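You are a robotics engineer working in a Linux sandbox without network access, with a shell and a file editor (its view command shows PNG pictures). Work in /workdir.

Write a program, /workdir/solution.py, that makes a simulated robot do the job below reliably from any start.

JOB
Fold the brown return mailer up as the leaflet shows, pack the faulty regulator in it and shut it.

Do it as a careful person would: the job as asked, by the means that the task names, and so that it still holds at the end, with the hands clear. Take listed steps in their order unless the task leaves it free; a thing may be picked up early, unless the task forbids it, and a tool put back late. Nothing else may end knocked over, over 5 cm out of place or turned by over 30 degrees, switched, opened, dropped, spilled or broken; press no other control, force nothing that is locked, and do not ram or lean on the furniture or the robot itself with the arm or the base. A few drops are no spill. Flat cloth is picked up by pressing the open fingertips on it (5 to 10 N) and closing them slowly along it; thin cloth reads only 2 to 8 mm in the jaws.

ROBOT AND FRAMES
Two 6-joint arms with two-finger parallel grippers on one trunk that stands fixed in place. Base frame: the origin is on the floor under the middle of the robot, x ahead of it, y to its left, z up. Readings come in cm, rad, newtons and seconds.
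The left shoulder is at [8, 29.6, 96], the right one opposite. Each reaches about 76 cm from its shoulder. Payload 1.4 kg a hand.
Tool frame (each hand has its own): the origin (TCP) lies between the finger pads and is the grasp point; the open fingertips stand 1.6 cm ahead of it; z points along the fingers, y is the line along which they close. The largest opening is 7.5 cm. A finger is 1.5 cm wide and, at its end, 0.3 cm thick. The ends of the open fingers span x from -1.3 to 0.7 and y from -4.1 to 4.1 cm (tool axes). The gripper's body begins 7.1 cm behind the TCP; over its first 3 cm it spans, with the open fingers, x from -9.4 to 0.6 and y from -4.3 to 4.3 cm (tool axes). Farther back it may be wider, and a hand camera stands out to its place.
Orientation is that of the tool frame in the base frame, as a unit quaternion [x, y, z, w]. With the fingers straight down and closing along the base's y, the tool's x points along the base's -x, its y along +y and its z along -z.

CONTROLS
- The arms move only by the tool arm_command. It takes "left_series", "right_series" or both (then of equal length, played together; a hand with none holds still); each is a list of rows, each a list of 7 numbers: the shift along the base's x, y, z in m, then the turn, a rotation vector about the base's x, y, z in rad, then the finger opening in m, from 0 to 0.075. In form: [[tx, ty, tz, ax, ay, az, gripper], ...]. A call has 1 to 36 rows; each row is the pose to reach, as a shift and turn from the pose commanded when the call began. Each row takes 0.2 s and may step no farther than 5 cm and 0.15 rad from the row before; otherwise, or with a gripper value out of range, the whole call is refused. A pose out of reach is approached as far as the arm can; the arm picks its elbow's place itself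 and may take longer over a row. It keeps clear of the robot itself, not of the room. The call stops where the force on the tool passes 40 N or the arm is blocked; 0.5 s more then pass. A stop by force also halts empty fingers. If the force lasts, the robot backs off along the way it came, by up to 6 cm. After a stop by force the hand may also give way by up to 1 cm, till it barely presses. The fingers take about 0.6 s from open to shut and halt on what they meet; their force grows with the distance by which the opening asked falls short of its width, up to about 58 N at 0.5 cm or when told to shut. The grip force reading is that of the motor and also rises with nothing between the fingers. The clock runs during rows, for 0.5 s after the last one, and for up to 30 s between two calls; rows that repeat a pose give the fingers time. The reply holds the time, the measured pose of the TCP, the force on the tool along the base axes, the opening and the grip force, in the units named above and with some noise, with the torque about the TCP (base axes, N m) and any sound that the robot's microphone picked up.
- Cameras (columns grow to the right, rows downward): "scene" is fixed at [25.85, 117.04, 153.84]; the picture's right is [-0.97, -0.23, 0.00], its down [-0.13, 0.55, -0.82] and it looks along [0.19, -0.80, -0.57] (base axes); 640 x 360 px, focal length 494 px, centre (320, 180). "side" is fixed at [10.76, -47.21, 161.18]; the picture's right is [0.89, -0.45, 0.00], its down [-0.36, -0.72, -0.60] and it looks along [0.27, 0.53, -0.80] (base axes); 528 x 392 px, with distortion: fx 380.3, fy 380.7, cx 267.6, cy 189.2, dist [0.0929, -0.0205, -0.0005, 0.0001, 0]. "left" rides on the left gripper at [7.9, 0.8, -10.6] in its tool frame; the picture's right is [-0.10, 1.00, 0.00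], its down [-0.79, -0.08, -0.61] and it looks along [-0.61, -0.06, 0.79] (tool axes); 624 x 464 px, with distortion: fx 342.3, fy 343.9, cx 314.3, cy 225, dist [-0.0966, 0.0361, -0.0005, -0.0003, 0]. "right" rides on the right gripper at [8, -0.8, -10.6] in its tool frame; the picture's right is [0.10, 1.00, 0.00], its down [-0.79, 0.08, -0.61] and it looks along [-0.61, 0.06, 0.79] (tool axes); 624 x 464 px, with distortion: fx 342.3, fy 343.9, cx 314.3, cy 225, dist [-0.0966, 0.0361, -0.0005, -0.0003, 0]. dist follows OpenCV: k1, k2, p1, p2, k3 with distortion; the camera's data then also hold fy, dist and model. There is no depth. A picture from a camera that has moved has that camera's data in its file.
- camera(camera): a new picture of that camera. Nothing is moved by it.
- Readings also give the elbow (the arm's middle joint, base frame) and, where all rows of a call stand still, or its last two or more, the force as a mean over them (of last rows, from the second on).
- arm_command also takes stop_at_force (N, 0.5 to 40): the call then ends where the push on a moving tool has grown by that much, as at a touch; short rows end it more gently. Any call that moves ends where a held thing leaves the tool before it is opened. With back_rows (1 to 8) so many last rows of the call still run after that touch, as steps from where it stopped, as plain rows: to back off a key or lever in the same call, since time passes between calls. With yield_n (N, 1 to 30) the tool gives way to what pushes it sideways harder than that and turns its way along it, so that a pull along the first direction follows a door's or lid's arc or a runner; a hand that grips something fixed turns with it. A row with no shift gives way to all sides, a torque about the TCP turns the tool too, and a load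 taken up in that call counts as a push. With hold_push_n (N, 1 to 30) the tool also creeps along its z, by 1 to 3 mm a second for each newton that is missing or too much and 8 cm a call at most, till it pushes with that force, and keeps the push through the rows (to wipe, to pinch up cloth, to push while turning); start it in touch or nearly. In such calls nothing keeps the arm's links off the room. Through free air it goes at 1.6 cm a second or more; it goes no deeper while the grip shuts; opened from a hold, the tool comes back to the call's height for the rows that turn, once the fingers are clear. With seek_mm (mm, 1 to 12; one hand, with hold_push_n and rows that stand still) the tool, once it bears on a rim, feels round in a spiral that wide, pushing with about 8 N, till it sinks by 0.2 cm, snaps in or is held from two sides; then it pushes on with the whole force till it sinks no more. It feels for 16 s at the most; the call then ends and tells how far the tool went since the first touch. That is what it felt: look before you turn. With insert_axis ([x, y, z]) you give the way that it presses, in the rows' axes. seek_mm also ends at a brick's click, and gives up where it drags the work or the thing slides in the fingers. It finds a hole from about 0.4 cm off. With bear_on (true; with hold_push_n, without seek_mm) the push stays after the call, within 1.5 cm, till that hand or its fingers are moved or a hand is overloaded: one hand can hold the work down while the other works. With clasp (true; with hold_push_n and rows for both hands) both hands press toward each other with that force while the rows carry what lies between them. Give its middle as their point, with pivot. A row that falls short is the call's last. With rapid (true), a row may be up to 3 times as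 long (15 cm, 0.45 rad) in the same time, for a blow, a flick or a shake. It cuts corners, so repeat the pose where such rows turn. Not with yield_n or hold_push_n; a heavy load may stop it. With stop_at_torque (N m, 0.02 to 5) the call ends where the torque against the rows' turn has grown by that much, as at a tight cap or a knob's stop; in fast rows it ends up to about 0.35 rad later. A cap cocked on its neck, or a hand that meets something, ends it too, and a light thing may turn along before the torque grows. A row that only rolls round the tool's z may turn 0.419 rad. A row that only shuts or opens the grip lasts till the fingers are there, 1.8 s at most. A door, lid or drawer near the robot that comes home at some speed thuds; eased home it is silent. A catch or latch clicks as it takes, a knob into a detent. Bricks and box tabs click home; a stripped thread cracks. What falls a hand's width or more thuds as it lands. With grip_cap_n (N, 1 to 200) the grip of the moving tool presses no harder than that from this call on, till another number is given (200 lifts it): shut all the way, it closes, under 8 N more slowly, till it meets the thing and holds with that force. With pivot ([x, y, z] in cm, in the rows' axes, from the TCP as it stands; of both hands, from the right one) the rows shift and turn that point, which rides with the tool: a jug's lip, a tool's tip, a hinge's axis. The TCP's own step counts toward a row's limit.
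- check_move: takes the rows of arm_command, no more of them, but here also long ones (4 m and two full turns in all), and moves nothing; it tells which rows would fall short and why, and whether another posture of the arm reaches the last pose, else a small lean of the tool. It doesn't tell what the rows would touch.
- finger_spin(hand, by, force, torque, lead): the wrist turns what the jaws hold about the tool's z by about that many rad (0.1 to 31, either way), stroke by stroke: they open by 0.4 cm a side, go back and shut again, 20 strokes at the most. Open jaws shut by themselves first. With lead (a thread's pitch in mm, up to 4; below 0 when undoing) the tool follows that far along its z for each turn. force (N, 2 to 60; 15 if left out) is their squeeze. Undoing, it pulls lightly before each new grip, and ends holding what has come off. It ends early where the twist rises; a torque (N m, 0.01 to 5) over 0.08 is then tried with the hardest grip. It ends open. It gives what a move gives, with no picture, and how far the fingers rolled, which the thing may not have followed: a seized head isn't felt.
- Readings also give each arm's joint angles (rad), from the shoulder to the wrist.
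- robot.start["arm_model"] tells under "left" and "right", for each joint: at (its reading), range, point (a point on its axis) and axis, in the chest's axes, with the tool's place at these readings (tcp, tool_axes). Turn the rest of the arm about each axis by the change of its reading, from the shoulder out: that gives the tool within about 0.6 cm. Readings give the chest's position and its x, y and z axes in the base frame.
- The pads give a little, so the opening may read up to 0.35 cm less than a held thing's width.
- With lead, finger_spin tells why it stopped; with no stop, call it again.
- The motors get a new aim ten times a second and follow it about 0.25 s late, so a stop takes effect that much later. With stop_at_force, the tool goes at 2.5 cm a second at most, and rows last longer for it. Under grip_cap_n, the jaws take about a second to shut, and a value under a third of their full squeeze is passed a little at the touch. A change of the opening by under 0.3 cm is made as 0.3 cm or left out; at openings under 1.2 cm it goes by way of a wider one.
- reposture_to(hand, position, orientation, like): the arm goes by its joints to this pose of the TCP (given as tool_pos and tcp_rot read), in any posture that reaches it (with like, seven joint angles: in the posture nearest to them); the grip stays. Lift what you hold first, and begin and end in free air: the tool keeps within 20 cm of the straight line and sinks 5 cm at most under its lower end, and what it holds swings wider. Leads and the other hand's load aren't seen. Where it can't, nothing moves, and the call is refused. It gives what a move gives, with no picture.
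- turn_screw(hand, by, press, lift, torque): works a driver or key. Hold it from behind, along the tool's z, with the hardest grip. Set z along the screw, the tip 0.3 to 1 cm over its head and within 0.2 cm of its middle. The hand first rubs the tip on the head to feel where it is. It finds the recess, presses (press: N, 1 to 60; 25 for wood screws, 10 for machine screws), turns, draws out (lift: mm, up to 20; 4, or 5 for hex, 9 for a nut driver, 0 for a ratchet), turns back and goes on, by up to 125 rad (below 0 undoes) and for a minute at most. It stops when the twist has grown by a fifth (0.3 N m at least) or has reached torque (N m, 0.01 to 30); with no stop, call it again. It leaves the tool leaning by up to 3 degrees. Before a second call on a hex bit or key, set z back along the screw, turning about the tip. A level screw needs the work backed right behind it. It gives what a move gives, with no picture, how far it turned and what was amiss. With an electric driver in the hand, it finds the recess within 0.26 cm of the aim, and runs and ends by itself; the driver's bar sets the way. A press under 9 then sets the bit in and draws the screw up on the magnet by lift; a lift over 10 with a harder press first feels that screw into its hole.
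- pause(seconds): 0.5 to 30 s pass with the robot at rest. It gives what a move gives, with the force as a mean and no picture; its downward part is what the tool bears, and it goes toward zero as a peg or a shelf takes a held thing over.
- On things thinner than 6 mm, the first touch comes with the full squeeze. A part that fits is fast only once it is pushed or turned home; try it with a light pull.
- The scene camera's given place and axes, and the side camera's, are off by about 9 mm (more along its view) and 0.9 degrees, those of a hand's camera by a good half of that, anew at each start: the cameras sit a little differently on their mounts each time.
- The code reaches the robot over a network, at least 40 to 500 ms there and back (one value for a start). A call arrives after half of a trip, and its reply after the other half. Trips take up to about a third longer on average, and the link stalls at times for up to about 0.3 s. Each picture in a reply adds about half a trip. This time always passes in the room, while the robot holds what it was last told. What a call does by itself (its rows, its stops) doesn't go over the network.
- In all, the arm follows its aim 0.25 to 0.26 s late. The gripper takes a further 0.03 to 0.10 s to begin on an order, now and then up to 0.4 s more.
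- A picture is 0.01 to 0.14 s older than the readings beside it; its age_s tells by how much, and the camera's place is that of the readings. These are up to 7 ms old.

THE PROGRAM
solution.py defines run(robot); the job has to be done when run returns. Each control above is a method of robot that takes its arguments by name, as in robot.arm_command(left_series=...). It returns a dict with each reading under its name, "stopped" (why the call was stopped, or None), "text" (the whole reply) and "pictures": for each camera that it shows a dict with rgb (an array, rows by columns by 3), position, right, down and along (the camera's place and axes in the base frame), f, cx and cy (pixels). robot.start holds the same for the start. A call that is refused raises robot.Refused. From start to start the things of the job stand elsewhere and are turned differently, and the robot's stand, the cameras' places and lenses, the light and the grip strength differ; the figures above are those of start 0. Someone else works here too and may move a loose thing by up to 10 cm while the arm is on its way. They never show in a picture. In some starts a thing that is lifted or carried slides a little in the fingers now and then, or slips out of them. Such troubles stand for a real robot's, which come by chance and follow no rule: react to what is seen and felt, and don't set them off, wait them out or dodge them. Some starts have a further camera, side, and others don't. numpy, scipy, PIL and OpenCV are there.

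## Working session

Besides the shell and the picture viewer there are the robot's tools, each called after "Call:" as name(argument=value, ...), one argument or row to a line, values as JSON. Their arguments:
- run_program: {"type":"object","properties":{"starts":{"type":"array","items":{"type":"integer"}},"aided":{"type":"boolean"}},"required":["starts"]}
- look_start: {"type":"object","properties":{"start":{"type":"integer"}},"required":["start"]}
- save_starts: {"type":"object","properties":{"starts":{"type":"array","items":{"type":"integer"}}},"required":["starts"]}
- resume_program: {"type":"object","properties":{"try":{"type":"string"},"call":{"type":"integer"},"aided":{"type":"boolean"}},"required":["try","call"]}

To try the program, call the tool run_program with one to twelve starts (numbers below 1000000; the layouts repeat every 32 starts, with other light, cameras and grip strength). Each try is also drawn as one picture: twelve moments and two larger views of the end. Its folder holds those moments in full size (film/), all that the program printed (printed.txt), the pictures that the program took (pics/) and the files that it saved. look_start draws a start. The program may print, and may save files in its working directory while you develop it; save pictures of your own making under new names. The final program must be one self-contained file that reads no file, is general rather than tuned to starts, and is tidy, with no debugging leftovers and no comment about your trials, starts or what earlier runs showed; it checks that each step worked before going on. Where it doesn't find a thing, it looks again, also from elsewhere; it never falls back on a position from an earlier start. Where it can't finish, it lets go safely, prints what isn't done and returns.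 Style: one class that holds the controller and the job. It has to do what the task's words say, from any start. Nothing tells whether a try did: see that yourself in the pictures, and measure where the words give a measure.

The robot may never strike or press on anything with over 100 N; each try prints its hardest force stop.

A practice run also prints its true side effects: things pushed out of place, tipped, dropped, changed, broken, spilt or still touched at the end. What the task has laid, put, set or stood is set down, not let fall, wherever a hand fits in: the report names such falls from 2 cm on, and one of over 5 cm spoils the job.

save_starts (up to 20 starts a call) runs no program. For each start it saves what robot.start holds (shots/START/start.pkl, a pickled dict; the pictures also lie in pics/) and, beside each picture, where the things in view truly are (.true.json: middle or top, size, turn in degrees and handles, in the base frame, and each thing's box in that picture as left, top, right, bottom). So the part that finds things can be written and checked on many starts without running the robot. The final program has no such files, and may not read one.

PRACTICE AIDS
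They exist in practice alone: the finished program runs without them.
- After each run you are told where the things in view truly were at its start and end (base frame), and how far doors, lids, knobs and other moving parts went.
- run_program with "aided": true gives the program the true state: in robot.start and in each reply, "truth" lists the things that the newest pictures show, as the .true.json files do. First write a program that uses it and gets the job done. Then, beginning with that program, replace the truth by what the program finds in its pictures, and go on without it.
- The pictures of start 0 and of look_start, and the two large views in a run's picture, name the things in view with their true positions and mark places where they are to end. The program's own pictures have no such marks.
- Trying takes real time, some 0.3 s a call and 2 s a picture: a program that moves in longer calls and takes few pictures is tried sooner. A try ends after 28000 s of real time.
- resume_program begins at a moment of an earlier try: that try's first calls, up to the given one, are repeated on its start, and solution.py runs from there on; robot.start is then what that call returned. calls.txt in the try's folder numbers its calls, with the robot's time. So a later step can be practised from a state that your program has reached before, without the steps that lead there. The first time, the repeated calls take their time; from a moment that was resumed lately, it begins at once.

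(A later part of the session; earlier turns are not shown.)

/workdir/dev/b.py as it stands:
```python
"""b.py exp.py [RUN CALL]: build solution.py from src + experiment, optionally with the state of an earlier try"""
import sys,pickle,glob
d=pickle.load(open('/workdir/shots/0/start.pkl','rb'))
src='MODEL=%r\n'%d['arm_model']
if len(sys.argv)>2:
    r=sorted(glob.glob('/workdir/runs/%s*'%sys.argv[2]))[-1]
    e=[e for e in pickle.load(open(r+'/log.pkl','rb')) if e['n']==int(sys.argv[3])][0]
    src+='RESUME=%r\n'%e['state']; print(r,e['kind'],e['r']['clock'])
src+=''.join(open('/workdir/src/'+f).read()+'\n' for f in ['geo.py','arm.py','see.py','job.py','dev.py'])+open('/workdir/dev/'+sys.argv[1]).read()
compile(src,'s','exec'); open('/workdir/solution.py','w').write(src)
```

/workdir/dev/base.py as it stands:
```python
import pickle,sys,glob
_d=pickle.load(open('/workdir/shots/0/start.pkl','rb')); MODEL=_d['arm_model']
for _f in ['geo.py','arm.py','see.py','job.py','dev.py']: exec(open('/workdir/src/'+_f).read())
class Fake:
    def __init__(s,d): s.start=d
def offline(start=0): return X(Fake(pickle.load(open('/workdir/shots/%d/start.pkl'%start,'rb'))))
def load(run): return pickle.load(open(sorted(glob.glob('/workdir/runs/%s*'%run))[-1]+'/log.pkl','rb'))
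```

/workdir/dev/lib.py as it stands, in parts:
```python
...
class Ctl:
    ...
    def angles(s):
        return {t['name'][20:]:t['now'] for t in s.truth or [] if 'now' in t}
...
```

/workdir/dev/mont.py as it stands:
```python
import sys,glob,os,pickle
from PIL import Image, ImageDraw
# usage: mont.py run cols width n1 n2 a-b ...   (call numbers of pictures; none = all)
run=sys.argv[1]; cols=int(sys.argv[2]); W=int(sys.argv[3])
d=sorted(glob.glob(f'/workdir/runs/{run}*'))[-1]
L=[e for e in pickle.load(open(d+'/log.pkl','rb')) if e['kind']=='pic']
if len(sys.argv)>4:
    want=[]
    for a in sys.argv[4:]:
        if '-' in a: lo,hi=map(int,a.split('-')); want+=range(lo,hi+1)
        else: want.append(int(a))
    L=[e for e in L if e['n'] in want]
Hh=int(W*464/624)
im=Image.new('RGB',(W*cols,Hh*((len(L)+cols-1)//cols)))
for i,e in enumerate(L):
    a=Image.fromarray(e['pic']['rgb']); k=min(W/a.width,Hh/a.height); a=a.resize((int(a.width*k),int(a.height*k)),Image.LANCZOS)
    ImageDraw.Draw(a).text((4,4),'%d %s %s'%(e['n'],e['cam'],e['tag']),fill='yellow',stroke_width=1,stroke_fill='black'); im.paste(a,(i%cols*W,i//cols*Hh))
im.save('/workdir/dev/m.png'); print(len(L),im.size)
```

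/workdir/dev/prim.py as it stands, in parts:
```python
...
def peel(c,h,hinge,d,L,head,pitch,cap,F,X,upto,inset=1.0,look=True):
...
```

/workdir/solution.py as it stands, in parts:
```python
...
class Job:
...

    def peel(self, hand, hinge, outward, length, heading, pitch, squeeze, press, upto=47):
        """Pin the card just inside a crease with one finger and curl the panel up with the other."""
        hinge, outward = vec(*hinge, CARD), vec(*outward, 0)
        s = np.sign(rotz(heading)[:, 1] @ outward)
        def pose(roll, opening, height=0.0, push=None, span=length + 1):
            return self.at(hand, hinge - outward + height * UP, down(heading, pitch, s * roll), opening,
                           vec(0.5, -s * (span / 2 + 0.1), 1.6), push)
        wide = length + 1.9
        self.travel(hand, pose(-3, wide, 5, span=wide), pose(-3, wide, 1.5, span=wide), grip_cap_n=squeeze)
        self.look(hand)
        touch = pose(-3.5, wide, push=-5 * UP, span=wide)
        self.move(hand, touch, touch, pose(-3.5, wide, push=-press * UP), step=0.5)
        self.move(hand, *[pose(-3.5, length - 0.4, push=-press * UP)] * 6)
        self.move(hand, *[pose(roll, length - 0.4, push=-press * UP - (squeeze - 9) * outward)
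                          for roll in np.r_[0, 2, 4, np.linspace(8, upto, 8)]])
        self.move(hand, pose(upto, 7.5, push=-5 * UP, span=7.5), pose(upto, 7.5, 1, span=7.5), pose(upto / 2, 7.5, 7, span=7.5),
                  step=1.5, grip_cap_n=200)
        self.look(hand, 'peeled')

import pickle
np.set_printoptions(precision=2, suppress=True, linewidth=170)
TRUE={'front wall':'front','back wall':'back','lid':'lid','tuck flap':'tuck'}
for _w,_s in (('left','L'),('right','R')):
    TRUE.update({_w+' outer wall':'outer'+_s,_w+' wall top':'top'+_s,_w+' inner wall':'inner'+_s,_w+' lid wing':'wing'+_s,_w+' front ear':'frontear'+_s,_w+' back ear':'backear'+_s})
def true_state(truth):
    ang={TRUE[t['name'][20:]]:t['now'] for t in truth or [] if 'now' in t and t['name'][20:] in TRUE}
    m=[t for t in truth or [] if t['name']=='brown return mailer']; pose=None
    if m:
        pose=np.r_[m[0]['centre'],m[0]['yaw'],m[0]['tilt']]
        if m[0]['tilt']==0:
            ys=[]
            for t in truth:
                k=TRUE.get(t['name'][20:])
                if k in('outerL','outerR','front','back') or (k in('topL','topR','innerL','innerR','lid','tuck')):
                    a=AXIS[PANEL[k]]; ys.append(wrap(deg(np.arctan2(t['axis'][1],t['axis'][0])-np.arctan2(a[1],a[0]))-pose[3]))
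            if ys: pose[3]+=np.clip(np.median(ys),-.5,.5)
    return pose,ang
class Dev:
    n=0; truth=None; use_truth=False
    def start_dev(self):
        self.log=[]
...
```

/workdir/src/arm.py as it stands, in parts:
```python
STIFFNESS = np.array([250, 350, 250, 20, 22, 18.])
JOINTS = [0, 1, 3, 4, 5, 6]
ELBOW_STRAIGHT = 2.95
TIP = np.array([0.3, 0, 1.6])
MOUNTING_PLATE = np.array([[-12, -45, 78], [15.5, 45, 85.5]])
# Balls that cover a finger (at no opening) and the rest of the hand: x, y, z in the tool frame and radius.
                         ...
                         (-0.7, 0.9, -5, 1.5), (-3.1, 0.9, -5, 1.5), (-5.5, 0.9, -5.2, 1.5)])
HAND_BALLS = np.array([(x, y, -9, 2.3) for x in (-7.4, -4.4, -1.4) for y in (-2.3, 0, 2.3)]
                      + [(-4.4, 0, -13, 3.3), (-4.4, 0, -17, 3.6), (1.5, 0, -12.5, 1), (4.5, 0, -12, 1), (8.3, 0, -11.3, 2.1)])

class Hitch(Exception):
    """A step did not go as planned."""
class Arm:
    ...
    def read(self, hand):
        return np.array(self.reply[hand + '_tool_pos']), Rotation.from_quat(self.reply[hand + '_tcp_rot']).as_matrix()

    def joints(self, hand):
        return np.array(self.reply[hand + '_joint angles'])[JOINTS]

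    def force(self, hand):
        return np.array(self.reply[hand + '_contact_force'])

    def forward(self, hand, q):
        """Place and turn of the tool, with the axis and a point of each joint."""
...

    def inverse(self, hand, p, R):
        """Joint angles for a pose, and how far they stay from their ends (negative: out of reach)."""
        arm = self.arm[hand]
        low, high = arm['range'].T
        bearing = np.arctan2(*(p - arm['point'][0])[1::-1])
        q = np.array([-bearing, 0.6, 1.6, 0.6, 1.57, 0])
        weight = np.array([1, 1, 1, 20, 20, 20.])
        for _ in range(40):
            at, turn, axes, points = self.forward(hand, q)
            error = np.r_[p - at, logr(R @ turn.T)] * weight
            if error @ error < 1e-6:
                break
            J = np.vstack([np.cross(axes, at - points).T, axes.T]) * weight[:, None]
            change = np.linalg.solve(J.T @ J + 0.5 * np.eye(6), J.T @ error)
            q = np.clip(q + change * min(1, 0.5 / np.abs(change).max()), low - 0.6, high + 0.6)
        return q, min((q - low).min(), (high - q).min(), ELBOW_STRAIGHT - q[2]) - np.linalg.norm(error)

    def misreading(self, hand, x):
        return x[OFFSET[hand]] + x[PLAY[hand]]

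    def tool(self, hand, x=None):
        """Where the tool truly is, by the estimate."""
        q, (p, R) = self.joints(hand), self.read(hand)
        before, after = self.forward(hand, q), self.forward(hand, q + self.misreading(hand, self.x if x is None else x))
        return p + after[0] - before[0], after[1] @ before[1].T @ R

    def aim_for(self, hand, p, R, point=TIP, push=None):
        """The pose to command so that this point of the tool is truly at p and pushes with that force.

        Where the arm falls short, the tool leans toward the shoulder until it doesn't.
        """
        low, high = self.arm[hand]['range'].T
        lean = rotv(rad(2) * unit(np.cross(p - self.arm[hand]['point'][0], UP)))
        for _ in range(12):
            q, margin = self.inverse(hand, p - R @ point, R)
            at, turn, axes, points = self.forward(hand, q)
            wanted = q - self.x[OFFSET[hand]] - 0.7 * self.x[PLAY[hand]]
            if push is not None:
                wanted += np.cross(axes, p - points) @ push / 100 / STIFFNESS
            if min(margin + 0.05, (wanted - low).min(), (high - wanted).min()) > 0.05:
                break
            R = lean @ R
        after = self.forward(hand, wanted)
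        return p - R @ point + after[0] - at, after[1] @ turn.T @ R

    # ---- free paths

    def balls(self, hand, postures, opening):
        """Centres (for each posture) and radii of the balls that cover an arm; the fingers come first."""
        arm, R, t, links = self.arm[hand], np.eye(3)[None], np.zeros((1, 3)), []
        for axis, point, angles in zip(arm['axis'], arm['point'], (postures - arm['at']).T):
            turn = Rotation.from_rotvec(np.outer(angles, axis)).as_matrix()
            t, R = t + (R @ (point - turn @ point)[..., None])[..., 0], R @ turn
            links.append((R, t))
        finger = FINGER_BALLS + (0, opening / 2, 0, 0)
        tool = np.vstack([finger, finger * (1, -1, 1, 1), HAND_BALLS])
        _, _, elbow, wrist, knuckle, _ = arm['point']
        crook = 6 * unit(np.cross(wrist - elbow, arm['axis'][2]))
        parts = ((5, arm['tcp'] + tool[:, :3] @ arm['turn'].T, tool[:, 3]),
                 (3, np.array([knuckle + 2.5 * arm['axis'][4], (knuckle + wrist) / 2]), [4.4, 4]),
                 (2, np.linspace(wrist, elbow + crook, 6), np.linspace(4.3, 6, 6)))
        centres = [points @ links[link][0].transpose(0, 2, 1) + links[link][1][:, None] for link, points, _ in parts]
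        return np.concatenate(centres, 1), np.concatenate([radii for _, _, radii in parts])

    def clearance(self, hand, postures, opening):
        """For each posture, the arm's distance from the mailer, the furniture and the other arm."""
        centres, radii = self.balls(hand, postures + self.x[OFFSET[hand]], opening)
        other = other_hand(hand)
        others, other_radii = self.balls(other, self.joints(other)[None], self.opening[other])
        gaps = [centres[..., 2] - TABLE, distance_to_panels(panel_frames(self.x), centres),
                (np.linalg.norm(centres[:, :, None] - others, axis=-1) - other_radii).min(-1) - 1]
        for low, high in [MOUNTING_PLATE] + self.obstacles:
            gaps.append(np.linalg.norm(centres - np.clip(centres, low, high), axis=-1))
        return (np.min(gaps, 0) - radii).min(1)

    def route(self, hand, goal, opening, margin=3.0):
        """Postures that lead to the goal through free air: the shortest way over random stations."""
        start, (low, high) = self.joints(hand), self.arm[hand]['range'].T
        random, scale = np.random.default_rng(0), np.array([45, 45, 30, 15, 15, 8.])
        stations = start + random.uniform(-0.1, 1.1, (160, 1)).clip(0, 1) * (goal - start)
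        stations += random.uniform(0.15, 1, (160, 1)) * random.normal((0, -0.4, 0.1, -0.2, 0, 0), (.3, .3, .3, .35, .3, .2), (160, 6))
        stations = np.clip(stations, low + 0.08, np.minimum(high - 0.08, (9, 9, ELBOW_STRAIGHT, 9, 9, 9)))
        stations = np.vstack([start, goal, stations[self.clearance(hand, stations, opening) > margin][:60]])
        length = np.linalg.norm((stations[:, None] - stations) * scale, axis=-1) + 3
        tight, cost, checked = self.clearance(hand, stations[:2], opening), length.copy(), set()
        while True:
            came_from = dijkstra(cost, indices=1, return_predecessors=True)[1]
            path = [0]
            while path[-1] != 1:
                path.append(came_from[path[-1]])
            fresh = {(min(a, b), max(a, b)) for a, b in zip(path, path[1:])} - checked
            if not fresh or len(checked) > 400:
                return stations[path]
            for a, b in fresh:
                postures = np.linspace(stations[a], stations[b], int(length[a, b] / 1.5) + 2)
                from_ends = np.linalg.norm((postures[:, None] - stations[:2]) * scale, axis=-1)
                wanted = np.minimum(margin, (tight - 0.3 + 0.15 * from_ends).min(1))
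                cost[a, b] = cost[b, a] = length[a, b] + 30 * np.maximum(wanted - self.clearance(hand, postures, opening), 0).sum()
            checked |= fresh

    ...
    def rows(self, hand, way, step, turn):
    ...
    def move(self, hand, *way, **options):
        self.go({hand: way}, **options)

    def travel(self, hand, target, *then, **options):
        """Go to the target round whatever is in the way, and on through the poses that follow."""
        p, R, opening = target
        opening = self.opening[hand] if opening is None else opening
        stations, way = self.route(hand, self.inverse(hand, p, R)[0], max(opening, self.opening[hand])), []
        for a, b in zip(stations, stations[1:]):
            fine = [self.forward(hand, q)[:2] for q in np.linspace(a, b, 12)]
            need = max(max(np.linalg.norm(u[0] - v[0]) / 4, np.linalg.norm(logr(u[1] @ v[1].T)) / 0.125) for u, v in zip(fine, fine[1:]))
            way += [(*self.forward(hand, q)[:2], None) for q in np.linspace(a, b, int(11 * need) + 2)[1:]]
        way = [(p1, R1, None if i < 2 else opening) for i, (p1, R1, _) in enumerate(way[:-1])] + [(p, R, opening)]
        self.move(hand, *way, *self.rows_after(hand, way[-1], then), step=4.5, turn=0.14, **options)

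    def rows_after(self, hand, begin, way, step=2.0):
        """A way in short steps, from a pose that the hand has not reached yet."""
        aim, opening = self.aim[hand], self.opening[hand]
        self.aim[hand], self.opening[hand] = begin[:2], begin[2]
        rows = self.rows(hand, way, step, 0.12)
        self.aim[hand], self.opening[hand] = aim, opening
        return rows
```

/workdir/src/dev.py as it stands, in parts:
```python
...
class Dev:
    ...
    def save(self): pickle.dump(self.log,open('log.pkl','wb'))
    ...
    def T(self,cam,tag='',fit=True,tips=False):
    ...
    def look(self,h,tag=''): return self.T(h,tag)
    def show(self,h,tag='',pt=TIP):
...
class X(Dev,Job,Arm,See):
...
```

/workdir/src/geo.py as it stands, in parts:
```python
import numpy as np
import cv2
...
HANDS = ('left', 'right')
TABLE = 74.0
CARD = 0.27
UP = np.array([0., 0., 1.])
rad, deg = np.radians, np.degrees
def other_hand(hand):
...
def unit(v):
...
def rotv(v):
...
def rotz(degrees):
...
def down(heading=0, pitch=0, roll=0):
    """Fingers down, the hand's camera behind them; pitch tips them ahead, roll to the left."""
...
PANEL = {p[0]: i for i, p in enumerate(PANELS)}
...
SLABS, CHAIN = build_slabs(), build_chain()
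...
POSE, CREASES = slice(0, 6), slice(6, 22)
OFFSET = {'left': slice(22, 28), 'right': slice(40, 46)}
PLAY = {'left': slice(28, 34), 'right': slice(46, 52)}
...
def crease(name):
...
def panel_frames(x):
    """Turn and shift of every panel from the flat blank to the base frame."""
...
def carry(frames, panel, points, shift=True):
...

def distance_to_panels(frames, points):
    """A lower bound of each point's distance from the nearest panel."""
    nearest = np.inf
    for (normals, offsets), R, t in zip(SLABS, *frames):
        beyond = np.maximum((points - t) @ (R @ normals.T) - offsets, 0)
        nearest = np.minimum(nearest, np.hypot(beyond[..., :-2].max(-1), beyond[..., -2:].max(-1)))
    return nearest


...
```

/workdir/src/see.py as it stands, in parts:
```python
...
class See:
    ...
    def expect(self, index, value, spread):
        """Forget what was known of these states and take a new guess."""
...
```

```bash
cd /workdir; cp -r src dev/src_c3; python3 - <<'E'
s=open('src/arm.py').read()
a=s.index("    def inverse(self"); b=s.index("    def misreading")
s=s[:a]+'''    def inverse(self, hand, p, R):
        """Joint readings for true poses, and how far they stay from their ends (negative: out of reach)."""
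        arm = self.arm[hand]
        base, shoulder, elbow, wrist, knuckle, _ = arm['point']
        upper, fore = np.linalg.norm(elbow - shoulder), np.linalg.norm(wrist - elbow)
        out = p + R @ KNUCKLE - (*base[:2], shoulder[2])
        ahead = unit(out * (1, 1, 0))
        pitch = np.arctan2((R[..., 2] * ahead).sum(-1), R[..., 2, 2]) % (2 * np.pi)
        sway = np.arccos(np.clip(-(R[..., 2] * np.cross(UP, ahead)).sum(-1), -1, 1))
        across = np.cos(pitch)[..., None] * ahead - np.sin(pitch)[..., None] * UP
        r = (out * ahead).sum(-1) - SHOULDER_AHEAD - WRIST_LINK * np.sin(pitch)
        h = out[..., 2] - WRIST_LINK * np.cos(pitch)
        bend = (r * r + h * h - upper ** 2 - fore ** 2) / (2 * upper * fore)
        crook = np.arccos(np.clip(bend, -1, 1))
        lift = np.arctan2(r, h) - np.arctan2(fore * np.sin(crook), upper + fore * np.cos(crook))
        q = np.stack([-np.arctan2(ahead[..., 1], ahead[..., 0]), lift, crook + ELBOW_STRAIGHT, pitch - lift - crook - ELBOW_STRAIGHT,
                      sway, np.arctan2((R[..., 1] * across).sum(-1), (R[..., 0] * across).sum(-1))], -1) - self.x[OFFSET[hand]]
        low, high = arm['range'].T
        return q, np.minimum(np.minimum(q - low, high - q).min(-1), 2 * (0.99 - bend))

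'''+s[b:]
a=s.index("    def aim_for(self"); b=s.index("    # ---- free paths")
s=s[:a]+'''    def aim_for(self, hand, p, R, point, push):
        """The pose to command so that this point of the tool is truly at p and pushes with that force."""
        q = self.inverse(hand, p - R @ point, R)[0]
        at, turn, axes, points = self.forward(hand, q + self.x[OFFSET[hand]])
        after = self.forward(hand, q - 0.7 * self.x[PLAY[hand]] + np.cross(axes, p - points) @ push / 100 / STIFFNESS)
        return p - R @ point + after[0] - at, after[1] @ turn.T @ R

    def plan(self, hand, poses, moving=None):
        """Commands for poses in the base frame, each tilted as little as keeps the arm within reach and clear.

        The crease named as moving, and all that it carries, is meant to be touched.
        """
        place, turn, opening, point, push = (np.array(column) for column in zip(*poses))
        R = Rotation.from_rotvec(TILTS).as_matrix() @ turn[:, None]
        q, margin = self.inverse(hand, place[:, None] - (R @ point[:, None, :, None])[..., 0], R)
        gap = self.clearance(hand, q.reshape(-1, 6), opening.max(), FINGER_ENDS, moving).reshape(margin.shape)
        cost = deg(np.linalg.norm(TILTS, axis=1)) ** 2 / 30 + 400 * np.maximum(0.12 - margin, 0) + 8 * np.maximum(1 - gap, 0) ** 2
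        change = deg(np.linalg.norm(TILTS[:, None] - TILTS, axis=-1)) ** 2 / 4
        for i in range(len(poses) - 1, 0, -1):
            cost[i - 1] += (cost[i] + change).min(1)
        chosen = [cost[0].argmin()]
        for row in cost[1:]:
            chosen.append((row + change[chosen[-1]]).argmin())
        picked = np.arange(len(poses)), chosen
        self.planned = deg(np.linalg.norm(TILTS[chosen], axis=1)).max(), margin[picked].min(), gap[picked].min()  # DEV
        if self.planned[0] > 5 or self.planned[2] < 0.3: print('   plan', hand, moving, 'tilt %.0f margin %.2f gap %.1f' % self.planned, gap[picked].argmin(), len(poses))  # DEV
        if margin[picked].min() < 0.02:
            raise Hitch('out of reach')
        return [(*self.aim_for(hand, place[i], R[i, k], point[i], push[i]), opening[i]) for i, k in enumerate(chosen)]

'''+s[b:]
s=s.replace("ELBOW_STRAIGHT = 2.95","ELBOW_STRAIGHT, SHOULDER_AHEAD, WRIST_LINK = 0.24, 2.0, 7.39\nKNUCKLE = np.array([-4.4, 0, -16.64])")
s=s.replace("MOUNTING_PLATE = np.array([[-12, -45, 78], [15.5, 45, 85.5]])","MOUNTING_PLATE = np.array([[-12, -46, 77], [17, 46, 87]])\nTILTS = np.array([(0, 0, 0)] + [rotz(way) @ (rad(tilt), 0, 0) for tilt in (4, 8, 12, 17, 22, 28) for way in range(0, 360, 30)])\nPose = namedtuple('Pose', 'place turn opening point push', defaults=(0.0, TIP, np.zeros(3)))")
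s=s.replace("HAND_BALLS =","FINGER_ENDS = 8\nHAND_BALLS =")
s=s.replace("tool = np.vstack([finger, finger * (1, -1, 1, 1), HAND_BALLS])","tool = np.vstack([np.stack([finger, finger * (1, -1, 1, 1)], 1).reshape(-1, 4), HAND_BALLS])")
s=s.replace("def clearance(self, hand, postures, opening):","def clearance(self, hand, postures, opening, skip=0, moving=None):")
s=s.replace("        other = other_hand(hand)\n        others,","        centres, radii, other = centres[:, skip:], radii[skip:], other_hand(hand)\n        others,")
s=s.replace("self.joints(other)[None], self.opening[other])","self.joints(other)[None] + self.x[OFFSET[other]], self.opening[other])")
s=s.replace("distance_to_panels(panel_frames(self.x), centres),","distance_to_panels(panel_frames(self.x), centres, moving),")
s=s.replace("np.minimum(high - 0.08, (9, 9, ELBOW_STRAIGHT, 9, 9, 9)))","high - 0.1)").replace("np.clip(stations, low + 0.08,","np.clip(stations, low + (0.1, 0.1, 0.5, 0.1, 0.1, 0.1),")
s=s.replace("self.route(hand, self.inverse(hand, p, R)[0],","self.route(hand, self.inverse(hand, p, R)[0] + self.x[OFFSET[hand]],")
open('src/arm.py','w').write(s)
s=open('src/geo.py').read()
s=s.replace("import numpy as np","from collections import namedtuple\n\nimport numpy as np")
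s=s.replace('''def distance_to_panels(frames, points):
    """A lower bound of each point's distance from the nearest panel."""
    nearest = np.inf
    for (normals, offsets), R, t in zip(SLABS, *frames):
''','''def distance_to_panels(frames, points, moving=None):
    """A lower bound of each point's distance from the nearest panel that the moving crease doesn't carry."""
    nearest = np.full(points.shape[:-1], np.inf)
    for (normals, offsets), R, t, creases in zip(SLABS, *frames, CHAIN):
        if moving == 'floor' or moving and creases[PANEL[moving] - 1]:
            continue
''')
open('src/geo.py','w').write(s)
E
cat > src/job.py <<'E'
SIDE = {'L': -1, 'R': 1}
WORKER = {'L': 'left', 'R': 'right'}


def vec(*v):
    return np.array(v, float)


def finger(side, opening):
    """The end of the pad on this side of the tool."""
    return TIP + (0, side * opening / 2, 0)


def backed_off(pose, by):
    return pose._replace(place=pose.place - by * pose.turn[:, 2], push=np.zeros(3))


class Job:
    # ---- the mailer's frame: x along the floor, y toward the lid, z up from the table

    def angle(self, name):
        return deg(self.x[crease(name)])

    def panel(self, name, **angles):
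        """Turn and shift from the flat blank to a panel in the mailer's frame, if these creases stood so."""
        x = self.x.copy()
        x[POSE] = 0, 0, CARD / 2, 0, 0, 0
        for panel, angle in angles.items():
            x[crease(panel)] = rad(angle)
        R, t = panel_frames(x)
        return R[PANEL[name]], t[PANEL[name]]

    def on_panel(self, name, point, **angles):
        R, t = self.panel(name, **angles)
        return R @ point + t

    def placed(self, poses, stand=None):
        """Poses from the mailer's frame into the base frame."""
        x, y, yaw = self.x[[0, 1, 5]] if stand is None else stand
        frame = rotv(yaw * UP)
        return [pose._replace(place=vec(x, y, TABLE) + frame @ pose.place, turn=frame @ pose.turn, push=frame @ pose.push)
                for pose in poses]

    def approach(self, hand, make, moving=None, **options):
        """Go to the first of the poses, look, and give the commands for the rest as things then stand."""
        self.travel(hand, self.plan(hand, self.placed(make()), moving)[0], **options)
        self.look(hand)
        return self.plan(hand, self.placed(make()), moving)[1:]

    def park(self, hand):
        side = 1 if hand == 'left' else -1
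        self.travel(hand, (vec(30, side * 48, 96), down(side * 30, 15), None))

    def hold(self, hand, place, turn, force=18):
        """Press the floor on the table with shut fingers."""
        touch = Pose(vec(*place, CARD), turn, push=-4 * UP)
        above, *way = self.approach(hand, lambda: [backed_off(touch, 8), backed_off(touch, 1), touch, touch,
                                                   touch._replace(push=-force * UP)])
        self.move(hand, *self.rows(hand, [above], 2, 0.1), *self.rows_after(hand, above, way, 0.6))
        self.show(hand, 'hold')  # DEV

    def let_go(self, hand):
        p, R = self.read(hand)
        self.move(hand, (p + 0.3 * UP, R, None), (p + 1.5 * UP, R, None), (p + 1.5 * UP - 7 * R[:, 2], R, None), step=1.5)

    def fold_ear(self, wall, side, peak=135):
        hand, s, name = WORKER[side], SIDE[side], wall + 'ear' + side
        blade = np.array([(-1.5, -0.45, 0.3), (-1.5, 0.45, 0.3), (0.6, -0.45, 0.3), (0.6, 0.45, 0.3), (0.6, 0, 1.6), (-0.8, 0, 1.6)])

        def pose(a, behind=0.0):
            R, t = self.panel(name, **{name: a})
            turn = down(90, np.interp(a, [0, 120], [22, 20] if wall == 'front' else [8, 22]), s * np.interp(a, [30, 120], [38, 25]))
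            offset = ((blade - TIP) @ turn.T @ R[:, 2]).max() + CARD / 2 + behind
            return Pose(R @ (s * 12.5, -8.2 if wall == 'front' else 8.2, -offset) + t, turn, push=2 * R[:, 2])

        def poses():
            begin, end = pose(self.angle(name), 1.8), pose(65)
            return [backed_off(begin, 4), begin, *map(pose, np.linspace(self.angle(name), peak, 12)), pose(110), pose(85), end, backed_off(end, 6)]
        way = self.approach(hand, poses, name)
        self.move(hand, *way[:-4]); self.T(hand, 'peak', fit=False)  # DEV
        self.move(hand, *way[-4:])
        self.look(hand, 'set')

    def roll_in(self, side):
        hand, s = WORKER[side], SIDE[side]
        outer, top, inner = (name + side for name in ('outer', 'top', 'inner'))

        def pose(a, bend, lean, opening=0.0, force=3.0, behind=0.0, reach=4.0):
            share = np.interp(bend, [25, 90, 180], [5, 55, 90])
            R, t = self.panel(inner, **{outer: a, top: share, inner: bend - share})
            place = R @ (s * (15.305 + reach), -1, -CARD / 2 - behind) + t
            return Pose(np.maximum(place, (-99, -99, 0.3)), down(90, 20, s * lean), opening, finger(s, opening), force * R[:, 2])

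        def poses():
            bend = self.angle(top) + self.angle(inner)
            begin = Pose(self.on_panel(inner, (s * 22, -1, 0)) * (1, 1, 0) + 0.5 * UP, down(90, 20, s * 48))
            way = [begin._replace(place=begin.place + 4 * UP), begin]
            way += [pose(a, bend + 7 * min(a / 15, 1), np.interp(a, [30, 90], [48, 30]), behind=np.interp(a, [0, 30], [1.5, 0.3]), force=1.5)
                    for a in np.linspace(self.angle(outer), 91, 12)]
            way += [pose(91, b, lean, opening, behind=0.2) for b, lean, opening in ((45, 25, 0), (58, 20, 0), (58, 18, 3), (58, 16, 5.5), (62, 15, 7))]
            for b in np.arange(72, 181, 12):
                inside = pose(90, b, 0).place
                way.append(pose(90, b, np.interp(b, [70, 150], [15, 0]), 9.46 - s * inside[0] + np.interp(b, [70, 120, 180], [1.5, 0.2, -0.3]), 5))
            return way
        way = self.approach(hand, poses, outer)
        for a, b in ((0, 13), (13, 18), (18, 21), (21, 24), (24, 26), (26, 28)):
            self.move(hand, *way[a:b]); self.T(hand, 'roll', fit=False); self.show(hand)
        self.move(hand, *[(None, None, 0)] * 4); self.T(hand, 'pinch', fit=False); self.show(hand)
        p, R = self.aim[hand]
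        self.move(hand, *[(None, None, 4)] * 3, (p - 8 * R[:, 2], R, 4))
        self.look(hand, 'set')
E
cat > dev/g4.py <<'E'
def run(robot):
    c=X(robot)
    try:
        c.fold_ear('front','L'); c.fold_ear('back','L'); c.T('scene')
        c.let_go('right'); c.park('right'); c.park('left'); c.hold('left',(-3,0),down(90,15,-20))
        c.fold_ear('front','R'); c.fold_ear('back','R'); c.T('scene')
        c.roll_in('R'); c.T('scene')
    except Hitch as e: print('HITCH',e)
    finally: c.save()
E
cat > /tmp/a.py <<'E'
exec(open('/workdir/dev/base.py').read())
import time
L=load('028'); c=offline(21)
for n in (86,89,97):
    e=[e for e in L if e['n']==n][0]; c.reply=e['r']
    for h in HANDS: print(c.joints(h)-c.inverse(h,*c.read(h))[0],c.inverse(h,*c.read(h))[1])
c.__dict__.update(pickle.loads([e for e in L if e['n']==96][0]['state']))
c.move=lambda *a,**k:None; c.look=c.T=c.show=c.move
t=time.time(); c.fold_ear('front','L'); c.fold_ear('back','L'); c.roll_in('L'); print(time.time()-t)
E
python3 /tmp/a.py; python3 dev/b.py g4.py 028 96
```

```text
[-0. -0.  0. -0. -0. -0.] 0.7109014003586955
[-1.28 -0.    0.   -0.   -0.07 -0.22] 0.5492124903769673
[ 0.  0.  0. -0.  0.  0.] 0.9168883354508603
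[-1.28 -0.    0.   -0.   -0.06 -0.22] 0.5488223766777789
[-0.  0.  0. -0. -0. -0.] 0.6070191839696513
[ 1.81 -0.    0.   -0.    0.15  0.31] 0.3603995555858548
   plan left frontearL tilt 4 margin 0.62 gap 0.3 0 18
   plan left frontearL tilt 4 margin 0.62 gap 0.3 0 18
   plan left outerL tilt 8 margin 0.65 gap 0.0 23 29
   plan left outerL tilt 8 margin 0.65 gap 0.0 23 29
1.2900044918060303
/workdir/runs/028_start21 move 193.8
```

```bash
cd /workdir; python3 - <<'E'
s=open('src/arm.py').read()
s=s.replace("        ahead = unit(out * (1, 1, 0))\n","        ahead, mirror = unit(out * (1, 1, 0)), np.sign(arm['axis'][0, 2])\n")
s=s.replace("np.clip(-(R[..., 2] * np.cross(UP, ahead))","np.clip(mirror * (R[..., 2] * np.cross(UP, ahead))")
s=s.replace("q = np.stack([-np.arctan2(ahead","q = np.stack([mirror * np.arctan2(ahead").replace("sway, np.arctan2((R[..., 1]","sway, -mirror * np.arctan2((R[..., 1]")
open('src/arm.py','w').write(s)
E
python3 /tmp/a.py | head -6; python3 dev/b.py g4.py 028 96
```

```text
[-0. -0.  0. -0. -0. -0.] 0.7109014003586955
[ 0. -0.  0. -0. -0. -0.] 0.5492124903769673
[ 0.  0.  0. -0.  0.  0.] 0.9168883354508603
[ 0. -0.  0. -0.  0. -0.] 0.5488223766777789
[-0.  0.  0. -0. -0. -0.] 0.6070191839696513
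[-0. -0.  0. -0.  0.  0.] 0.3603995555858548
/workdir/runs/028_start21 move 193.8
```

Call:
resume_program(
  try="028_start21",
  call=96,
  aided=true,
)

```text
start 21: the program ran to its end; ended at 259 s after 45 calls; force stops 1, the hardest at 43 N; side effects: rp mailer is still touched; rp mailer right inner is still touched; picture: runs/029_start21/film.png
truly, at the start (base frame, cm): brown return mailer middle [44.0, 16.5, 74.1], turned -2.0 degrees; faulty regulator middle [47.3, -27.8, 76.0], turned 5.0 degrees; brown return mailer inside top [44.0, 16.9, 74.3], turned -2.0 degrees; brown return mailer left front ear middle [32.3, 8.6, 74.1], turned to -0.0 degrees (shut 90.0, open 0.0); brown return mailer front wall middle [43.8, 8.2, 74.1], turned to 0.0 degrees (shut 90.0, open 0.0); brown return mailer left lid wing middle [34.3, 33.3, 74.1], turned to 0.0 degrees (shut 90.0, open 0.0); regulator tray middle [46.9, -27.8, 74.7], turned 5.0 degrees; brown return mailer left outer wall middle [32.0, 16.8, 74.1], turned to -0.0 degrees (shut 90.0, open 0.0); brown return mailer left wall top middle [29.0, 16.9, 74.1], turned to 0.0 degrees (shut 90.0, open 0.0); brown return mailer tuck flap middle [44.6, 40.7, 74.1], turned to -0.0 degrees (shut 90.0, open 0.0); brown return mailer left inner wall middle [26.1, 17.0, 74.1], turned to 0.0 degrees (shut 90.0, open 0.0); brown return mailer left back ear middle [32.8, 25.0, 74.1], turned to 0.0 degrees (shut 90.0, open 0.0); brown return mailer right front ear middle [55.2, 8.0, 74.1], turned to -0.0 degrees (shut 90.0, open 0.0); brown return mailer lid middle [44.4, 32.9, 74.1], turned to -0.0 degrees (shut 90.0, open 0.0); brown return mailer back wall middle [44.2, 24.8, 74.1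], turned to -0.0 degrees (shut 90.0, open 0.0); brown return mailer right outer wall middle [56.0, 16.2, 74.1], turned to -0.0 degrees (shut 90.0, open 0.0)
truly, at the end (base frame, cm): brown return mailer middle [44.6, 16.9, 74.1], turned -92.0 degrees; faulty regulator middle [47.3, -27.8, 76.0], turned 5.0 degrees; brown return mailer inside top [45.0, 16.9, 74.3], turned -92.0 degrees; brown return mailer right wall top middle [44.3, 7.9, 79.8], turned to 11.8 degrees (shut 90.0, open 0.0); brown return mailer right inner wall middle [44.4, 10.5, 79.5], turned to 90.6 degrees (shut 90.0, open 0.0); brown return mailer right outer wall middle [44.2, 7.7, 76.8], turned to 92.2 degrees (shut 90.0, open 0.0); brown return mailer right front ear middle [39.7, 8.4, 77.5], turned to 95.1 degrees (shut 90.0, open 0.0); brown return mailer right back ear middle [49.1, 8.0, 77.6], turned to 94.8 degrees (shut 90.0, open 0.0); brown return mailer left front ear middle [40.3, 26.9, 77.4], turned to 71.1 degrees (shut 90.0, open 0.0); brown return mailer front wall middle [37.8, 17.2, 76.5], turned to 63.6 degrees (shut 90.0, open 0.0); brown return mailer left outer wall middle [45.1, 28.9, 74.2], turned to 0.1 degrees (shut 90.0, open 0.0); brown return mailer back wall middle [51.6, 16.7, 76.4], turned to 59.2 degrees (shut 90.0, open 0.0); brown return mailer left back ear middle [50.5, 27.5, 77.2], turned to 44.6 degrees (shut 90.0, open 0.0); brown return mailer left wall top middle [45.2, 31.9, 74.2], turned to 3.2 degrees (shut 90.0, open 0.0); brown return mailer right lid wing middle [55.4, 6.4, 83.5], turned to -0.3 degrees (shut 90.0, open 0.0); brown return mailer left inner wall middle [45.3, 34.7, 75.1], turned to 16.9 degrees (shut 90.0, open 0.0)
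truly, parts that move: brown return mailer left front ear turns from 90 (shut) to 0 (open) degrees: -0 at the start, -0.4 to 140.7 on the way, 71.1 at the end; brown return mailer front wall turns from 90 (shut) to 0 (open) degrees: 0 at the start, 0 to 68.4 on the way, 63.6 at the end; brown return mailer left lid wing turns from 90 (shut) to 0 (open) degrees: 0 at the start, 0 to 49.3 on the way, 20.4 at the end; brown return mailer left outer wall turns from 90 (shut) to 0 (open) degrees: -0 at the start, -0.4 to 0.1 on the way, 0.1 at the end; brown return mailer left wall top turns from 90 (shut) to 0 (open) degrees: 0 at the start, 0 to 7 on the way, 3.2 at the end; brown return mailer tuck flap turns from 90 (shut) to 0 (open) degrees: -0 at the start, -0 to 23.3 on the way, 23.3 at the end; brown return mailer left inner wall turns from 90 (shut) to 0 (open) degrees: 0 at the start, 0 to 44.4 on the way, 16.9 at the end; brown return mailer left back ear turns from 90 (shut) to 0 (open) degrees: 0 at the start, -4.6 to 90.6 on the way, 44.6 at the end
arL 71 backearL 45 innerR 8 frontearR 71 n 171 moved [-0.04  0.09  0.07]
#123  right [ 43.6   16.6   74.1  -99.18   0.  ] front 64 back 69 topL 3 innerL 17 frontearL 71 backearL 45 innerR 8 backearR -4 n 90 moved [-0.17  0.05  0.02]
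#125 peak right [ 44.6   16.9   74.1  -92.29   0.  ] front 64 back 74 topL 3 frontearL 71 backearL 45 innerR 8 wingR 11 frontearR 71 backearR 83 
#127 set right [ 44.6   16.9   74.1  -92.29   0.  ] front 64 back 70 topL 3 frontearL 71 backearL 45 innerR 8 frontearR 71 backearR 44 n 82 moved [-0.08  0.05  0.1 ]
#128  scene [ 44.6   16.9   74.1  -92.29   0.  ] front 64 back 70 topL 3 frontearL 71 backearL 45 innerR 8 frontearR 71 backearR 44 
#130  right [ 44.6   16.9   74.1  -92.29   0.  ] front 64 back 70 topL 3 innerL 17 wingL 20 frontearL 71 backearL 45 innerR 8 backearR 44 n 111 moved [ 0.21 -0.12  0.08]
#132 roll right [ 44.6   16.9   74.1  -92.29   0.  ] front 64 back 54 topL 3 innerL 17 frontearL 71 backearL 45 outerR 84 topR 10 innerR 21 frontearR 86 backearR 86 
#132  right tip [ 8.36 -0.91 10.32] F [-0.8   2.47  2.4 ] w 0.0
#134 roll right [ 44.6   16.9   74.1  -92.29   0.  ] front 64 back 55 topL 3 innerL 17 frontearL 71 backearL 45 outerR 95 topR 21 innerR 40 frontearR 102 backearR 100 
#134  right tip [ 8.15 -0.73  7.29] F [ 1.31 -2.85  1.4 ] w 7.01
#136 roll right [ 44.6   16.9   74.1  -92.29   0.  ] front 64 back 56 topL 3 innerL 17 frontearL 71 backearL 45 outerR 94 topR 6 innerR 80 frontearR 98 backearR 96 
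#136  right tip [ 7.55 -1.05  5.8 ] F [ 8.11 -4.98 15.3 ] w 5.5
#138 roll right [ 44.6   16.9   74.1  -92.29   0.  ] front 64 back 57 topL 3 innerL 17 frontearL 71 backearL 45 outerR 94 topR 6 innerR 87 frontearR 98 backearR 96 
#138  right tip [ 7.41 -1.13  4.75] F [ 3.43 -3.17 27.3 ] w 4.21
#140 roll right [ 44.6   16.9   74.1  -92.29   0.  ] front 64 back 58 topL 3 innerL 17 frontearL 71 backearL 45 outerR 93 topR 4 innerR 94 frontearR 97 backearR 96 
#140  right tip [ 7.97 -0.98  4.54] F [ 2.65 -3.8  36.8 ] w 3.22
  #141 stopped in row 2 (right hand): the force on the tool passed its limit at 43 N (the readings are from after the stop); the commanded pose is now the measured one ['stopped in row 2 (right hand): the force on the tool passed its limit at 43 N (the readings are from after the stop); the commanded pose is now the measured one']
HITCH stopped in row 2 (right hand): the force on the tool passed its limit at 43 N (the readings are from after the stop); the commanded pose is now the measured one
```

```bash
cd /workdir; head -22 runs/029*/printed.txt | cut -c1-170; python3 dev/mont.py 029 3 480 100 106 112 132 134 140
```

```text
   plan left frontearL tilt 4 margin 0.62 gap 0.3 0 18
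#98  left [ 42.4   17.5   74.1  -90.57   0.  ] front 68 back 67 topL 3 innerL 17 innerR 8 backearR -4 n 119 moved [ 0.23 -0.26  0.25]
   plan left frontearL tilt 4 margin 0.62 gap 0.2 0 18
#100 peak left [ 42.4   17.5   74.1  -90.57   0.  ] front 66 back 67 topL 3 innerL 17 frontearL 141 backearL -4 innerR 8 backearR -4 
#102 set left [ 42.4   17.5   74.1  -90.57   0.  ] front 65 back 67 topL 3 innerL 17 frontearL 71 innerR 8 backearR -4 n 184 moved [-0.1  -0.14 -0.04]
#104  left [ 42.4   17.5   74.1  -90.57   0.  ] front 65 back 67 topL 3 innerL 17 frontearL 71 backearL -4 backearR -4 n 124 moved [0.18 0.06 0.26]
#106 peak left [ 43.6   16.7   74.1  -99.18   0.  ] front 65 back 72 topL 3 innerL 17 wingL 49 frontearL 71 backearL 91 backearR -4 
#108 set left [ 43.6   16.7   74.1  -99.18   0.  ] front 65 back 69 topL 3 innerL 17 wingL 21 frontearL 71 backearL 45 backearR -4 n 96 moved [-0.03 -0.19  0.08]
#109  scene [ 43.6   16.7   74.1  -99.18   0.  ] front 65 back 69 topL 3 innerL 17 wingL 21 frontearL 71 backearL 45 backearR -4 
#114  left [ 43.6   16.7   74.1  -99.18   0.  ] front 65 back 69 tuck 23 topL 3 innerL 17 wingL 21 frontearL 71 backearL 45 n 156 moved [0.09 0.09 0.02]
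#115 hold left tip [-3.45 -0.69  0.17] F [-4.3   0.94 23.9 ] w 0.0
   plan right frontearR tilt 17 margin 0.82 gap 0.7 0 18
#117  right [ 43.6   16.6   74.1  -99.18   0.  ] front 65 back 69 topL 3 innerL 17 wingL 21 frontearL 71 backearL 45 innerR 8 n 112 moved [-0.02  0.08  0.09]
   plan right frontearR tilt 17 margin 0.81 gap 0.7 0 18
#119 peak right [ 43.6   16.6   74.1  -99.18   0.  ] front 66 back 69 topL 3 innerL 17 frontearL 71 backearL 45 innerR 8 frontearR 140 backearR -4 
#121 set right [ 43.6   16.6   74.1  -99.18   0.  ] front 64 back 69 topL 3 innerL 17 wingL 21 frontearL 71 backearL 45 innerR 8 frontearR 71 n 171 moved [-0.04  0.09  0.
#123  right [ 43.6   16.6   74.1  -99.18   0.  ] front 64 back 69 topL 3 innerL 17 frontearL 71 backearL 45 innerR 8 backearR -4 n 90 moved [-0.17  0.05  0.02]
#125 peak right [ 44.6   16.9   74.1  -92.29   0.  ] front 64 back 74 topL 3 frontearL 71 backearL 45 innerR 8 wingR 11 frontearR 71 backearR 83 
#127 set right [ 44.6   16.9   74.1  -92.29   0.  ] front 64 back 70 topL 3 frontearL 71 backearL 45 innerR 8 frontearR 71 backearR 44 n 82 moved [-0.08  0.05  0.1 ]
#128  scene [ 44.6   16.9   74.1  -92.29   0.  ] front 64 back 70 topL 3 frontearL 71 backearL 45 innerR 8 frontearR 71 backearR 44 
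#130  right [ 44.6   16.9   74.1  -92.29   0.  ] front 64 back 70 topL 3 innerL 17 wingL 20 frontearL 71 backearL 45 innerR 8 backearR 44 n 111 moved [ 0.21 -0.12  0.08]
#132 roll right [ 44.6   16.9   74.1  -92.29   0.  ] front 64 back 54 topL 3 innerL 17 frontearL 71 backearL 45 outerR 84 topR 10 innerR 21 frontearR 86 backearR 86 
5 (1440, 712)
```

View /workdir/dev/m.png

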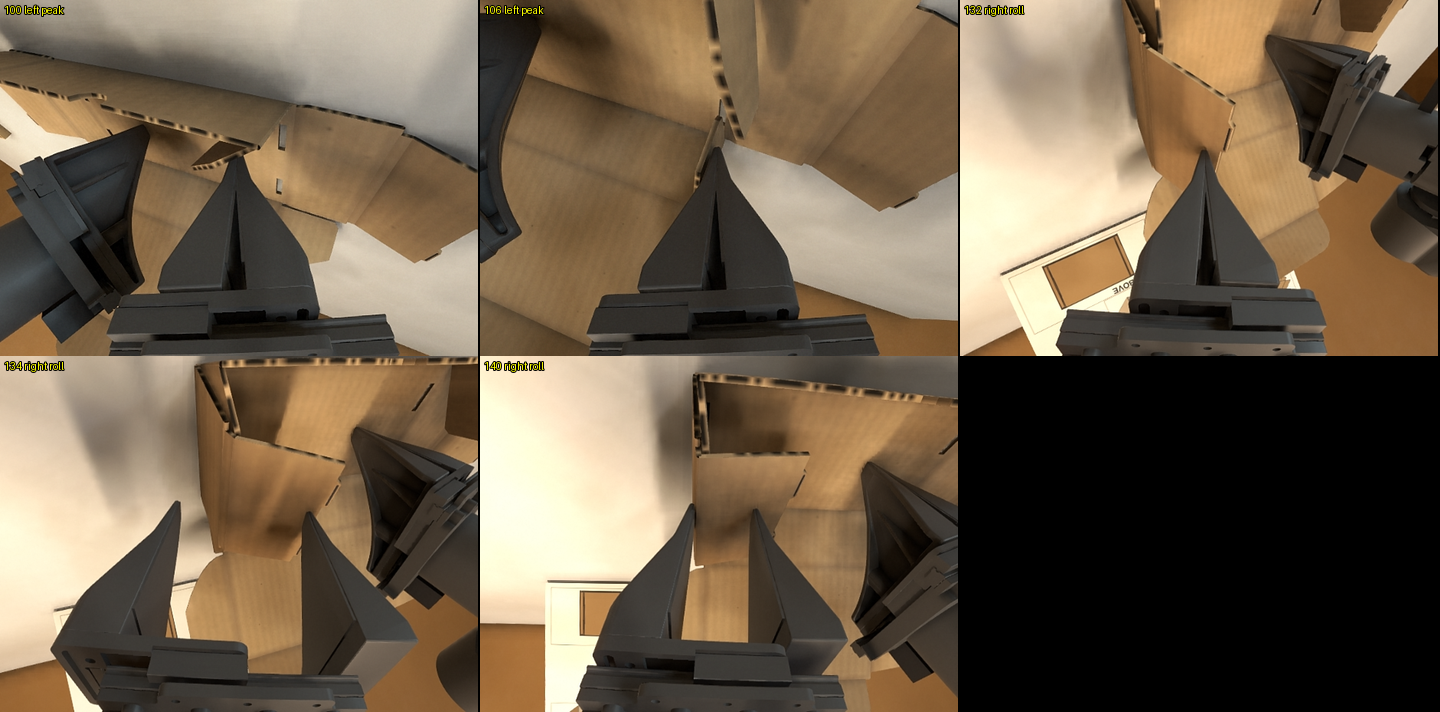

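```bash
cd /workdir
python3 - <<'E'
s=open('src/arm.py').read()
s=s.replace("HAND_BALLS = np.array([(x, y, -9, 2.3) for x in (-7.4, -4.4, -1.4) for y in (-2.3, 0, 2.3)]\n","HAND_BALLS = np.array([(x, y, -9, 2.3) for x in (-7.4, -4.4, -1.4) for y in (-2.3, 2.3)]\n                      + [(x, y, -7.9, 1) for x in (-8.6, -5.8, -3, -0.2) for y in (-3.7, 3.7)]\n")
open('src/arm.py','w').write(s)
s=open('src/job.py').read()
s=s.replace("    def fold_ear(",'''    def peel(self, hand, hinge, outward, length, heading, pitch, squeeze, press, upto=47):
        """Pin the card just inside a crease with one finger and curl the panel up with the other."""
        hinge, outward = vec(*hinge, CARD), vec(*outward, 0)
        s, wide = np.sign(rotz(heading)[:, 1] @ outward), length + 1.9

        def pose(roll, opening, height=0.0, push=0 * UP, span=length + 1):
            return Pose(hinge - outward + height * UP, down(heading, pitch, s * roll), opening, vec(0.5, -s * (span / 2 + 0.1), 1.6), push)
        poses = [pose(-3, wide, 3, span=wide), pose(-3.5, wide, 0, -5 * UP, wide), pose(-3.5, wide, 0, -press * UP)]
        poses += [pose(roll, length - 0.4, 0, -press * UP - (squeeze - 9) * outward * (roll >= 0)) for roll in np.r_[-3.5, 0, 2, 4, np.linspace(8, upto, 8)]]
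        poses += [pose(upto, 7.5, 0, -5 * UP, 7.5), pose(upto, 7.5, 1, span=7.5), pose(upto / 2, 7.5, 7, span=7.5)]
        touch, pin, pinch, *way = self.approach(hand, lambda: poses, 'floor', grip_cap_n=squeeze)
        self.move(hand, touch, touch, pin, step=0.6)
        self.move(hand, *[pinch] * 6)
        self.move(hand, *way[:-3])
        self.move(hand, *way[-3:], step=1.5, grip_cap_n=200)
        self.look(hand, 'peeled')

    def fold_back_wall(self):
        worker, holder = HANDS

        def pose(a, y=10.1, lean=55, force=0.0):
            panel = 'tuck' if y > 21.92 else 'lid' if y > 10.965 else 'back'
            R, t = self.panel(panel, back=a, lid=min(a, np.interp(y, [11, 24], [0, 12])))
            return Pose(R @ (-3, y, -np.interp(a, [120, 170], [0.5, 0.2])) + t, down(0, 15, -lean), push=force * R[:, 2])

        def poses():
            edge = self.on_panel('tuck', (-3, 26.6, 0))[1]
            way = [Pose(vec(-3, edge + ahead, height), down(0, 15, -45)) for ahead, height in ((3, 5), (1.2, 1.3), (-0.3, 0.5))]
            way += [pose(a, 5.645 + np.interp(a, [0, 40, 65, 115], [19.6, 18.3, 18, 4.5]), np.interp(a, [50, 70, 110, 150], [45, 55, 50, 30]),
                         np.interp(a, [60, 115, 150], [0, 5, 10])) for a in np.arange(6, 157, 5)]
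            way += [pose(165, lean=27, force=11), pose(176, lean=25, force=12)]
            way += [pose(a, lean=lean) for a, lean in ((155, 30), (140, 38), (125, 45), (110, 52), (95, 55), (80, 55))]
            return way + [Pose(vec(-3, 14, 6), down(0, 15, -55))]
        self.approach(worker, poses, 'back')
        self.hold(holder, (-1, -4), down(0, 20, 55))
        way = self.plan(worker, self.placed(poses()), 'back')[1:]
        self.move(worker, *way[:-9]); self.T(worker, 'peak', fit=False)
        self.let_go(holder, 12); self.T(worker, 'peak', fit=False)
        self.move(worker, *way[-9:-7], way[-8]); self.T(worker, 'peak', fit=False); self.show(worker)
        self.move(worker, *way[-7:])
        self.expect(crease('back'), rad(90), rad(5))
        self.look(worker, 'set')

    def fold_front_wall(self):
        holder, worker = HANDS

        def pose(a, y=-9.9, lean=48, force=0.0, behind=0.5):
            R, t = self.panel('front', front=a)
            return Pose(R @ (3, y, -np.interp(a, [120, 170], [behind, 0.2])) + t, down(0, 15, lean), push=force * R[:, 2])

        def poses():
            rest = self.angle('front')
            way = [Pose(vec(3, -15, 6), down(0, 15, 48)), pose(rest, -12.3, behind=0.7)]
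            way += [pose(a, lean=np.interp(a, [90, 170], [48, 28]), force=np.interp(a, [50, 90, 150, 176], [0, 4, 10, 12])) for a in np.linspace(rest, 176, 22)]
            return way + [way[-1]] + [pose(a, lean=lean) for a, lean in ((155, 32), (140, 36), (125, 40), (110, 44), (95, 48), (80, 48))] + way[:1]
        self.approach(worker, poses, 'front')
        self.hold(holder, (-6, 2), down(0, 25, 10))
        way = self.plan(worker, self.placed(poses()), 'front')[1:]
        self.move(worker, *way[:-7]); self.T(worker, 'peak', fit=False); self.show(worker)
        self.move(worker, *way[-7:])
        self.expect(crease('front'), rad(90), rad(5))
        self.let_go(holder)

    def carry_by_front(self, hand, goal, x=-2.8):
        """Take the front wall between the fingers and set the mailer down at the goal (x, y, turn)."""
        def pose(reach, opening):
            return Pose(self.on_panel('front', (x, -5.645 - reach, 0)), down(0, 15, 90 - self.angle('front')), opening)
        self.move(hand, *self.approach(hand, lambda: [pose(9, 4), pose(6, 4), pose(2.5, 4), *[pose(2.5, 0)] * 3], 'floor'), step=1.5)
        begin, end, held = self.x[[0, 1, 5]], vec(goal[0], goal[1], rad(goal[2])), pose(2.5, 0)
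        way = [self.placed([held._replace(place=held.place + UP)], stand)[0] for stand in np.linspace(begin, end, 14)]
        way += self.placed([held, *[pose(2.5, 4)] * 3, pose(9, 4)], end)
        self.move(hand, *self.plan(hand, way, 'floor'), step=2, turn=0.08)
        self.expect([0, 1, 5], end, [1, 1, 0.05])

    def fold_ear(''')
s=s.replace("def let_go(self, hand):","def let_go(self, hand, by=7):").replace("(p + 1.5 * UP - 7 * R[:, 2], R, None)","(p + 1.5 * UP - by * R[:, 2], R, None)")
open('src/job.py','w').write(s)
E
cat > dev/g5.py <<'E'
def run(robot):
    c=X(robot)
    try:
        c.park('right'); c.peel('left',(-3,21.92),(0,1),4.68,0,12,12,26)
        c.fold_back_wall(); c.fold_front_wall(); c.park('right'); c.carry_by_front('left',(43,17,-90)); c.look('left')
        c.peel('left',(-15.305,-2),(-1,0),5.2,90,10,9,22)
        c.peel('left',(15.305,-2),(1,0),5.2,90,10,9,22)
    except Hitch as e: print('HITCH',e)
    finally: c.save()
E
cat dev/f10.py | head -8; python3 dev/b.py g5.py 020 25
```

```text
def run(robot):
    c=X(robot); h='left'
    try:
        R=c.D(0,15,-45); e=PL(c,'tuck',(-3,26.6,-.135))
        c.mv(h,c.W(h,e+[0,3,4],R,0),c.W(h,e+[0,1.2,0],R,0)); c.T(h)
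        k='right'; at=vec(-1,-4,.27); R0=c.D(15,25,22)
        c.mv(k,c.W(k,at+[0,1,10],R0,0),c.W(k,at+[0,.5,1.2],R0,0))
        c.mv(k,c.W(k,at,R0,0,F=(0,0,-4)),c.W(k,at,R0,0,F=(0,0,-4)),c.W(k,at,R0,0,F=(0,0,-10)),c.W(k,at,c.D(0,18,57),0,F=(0,2,-18)),step=.7); c.show(k)
/workdir/runs/020_start21 pic 41.5
```

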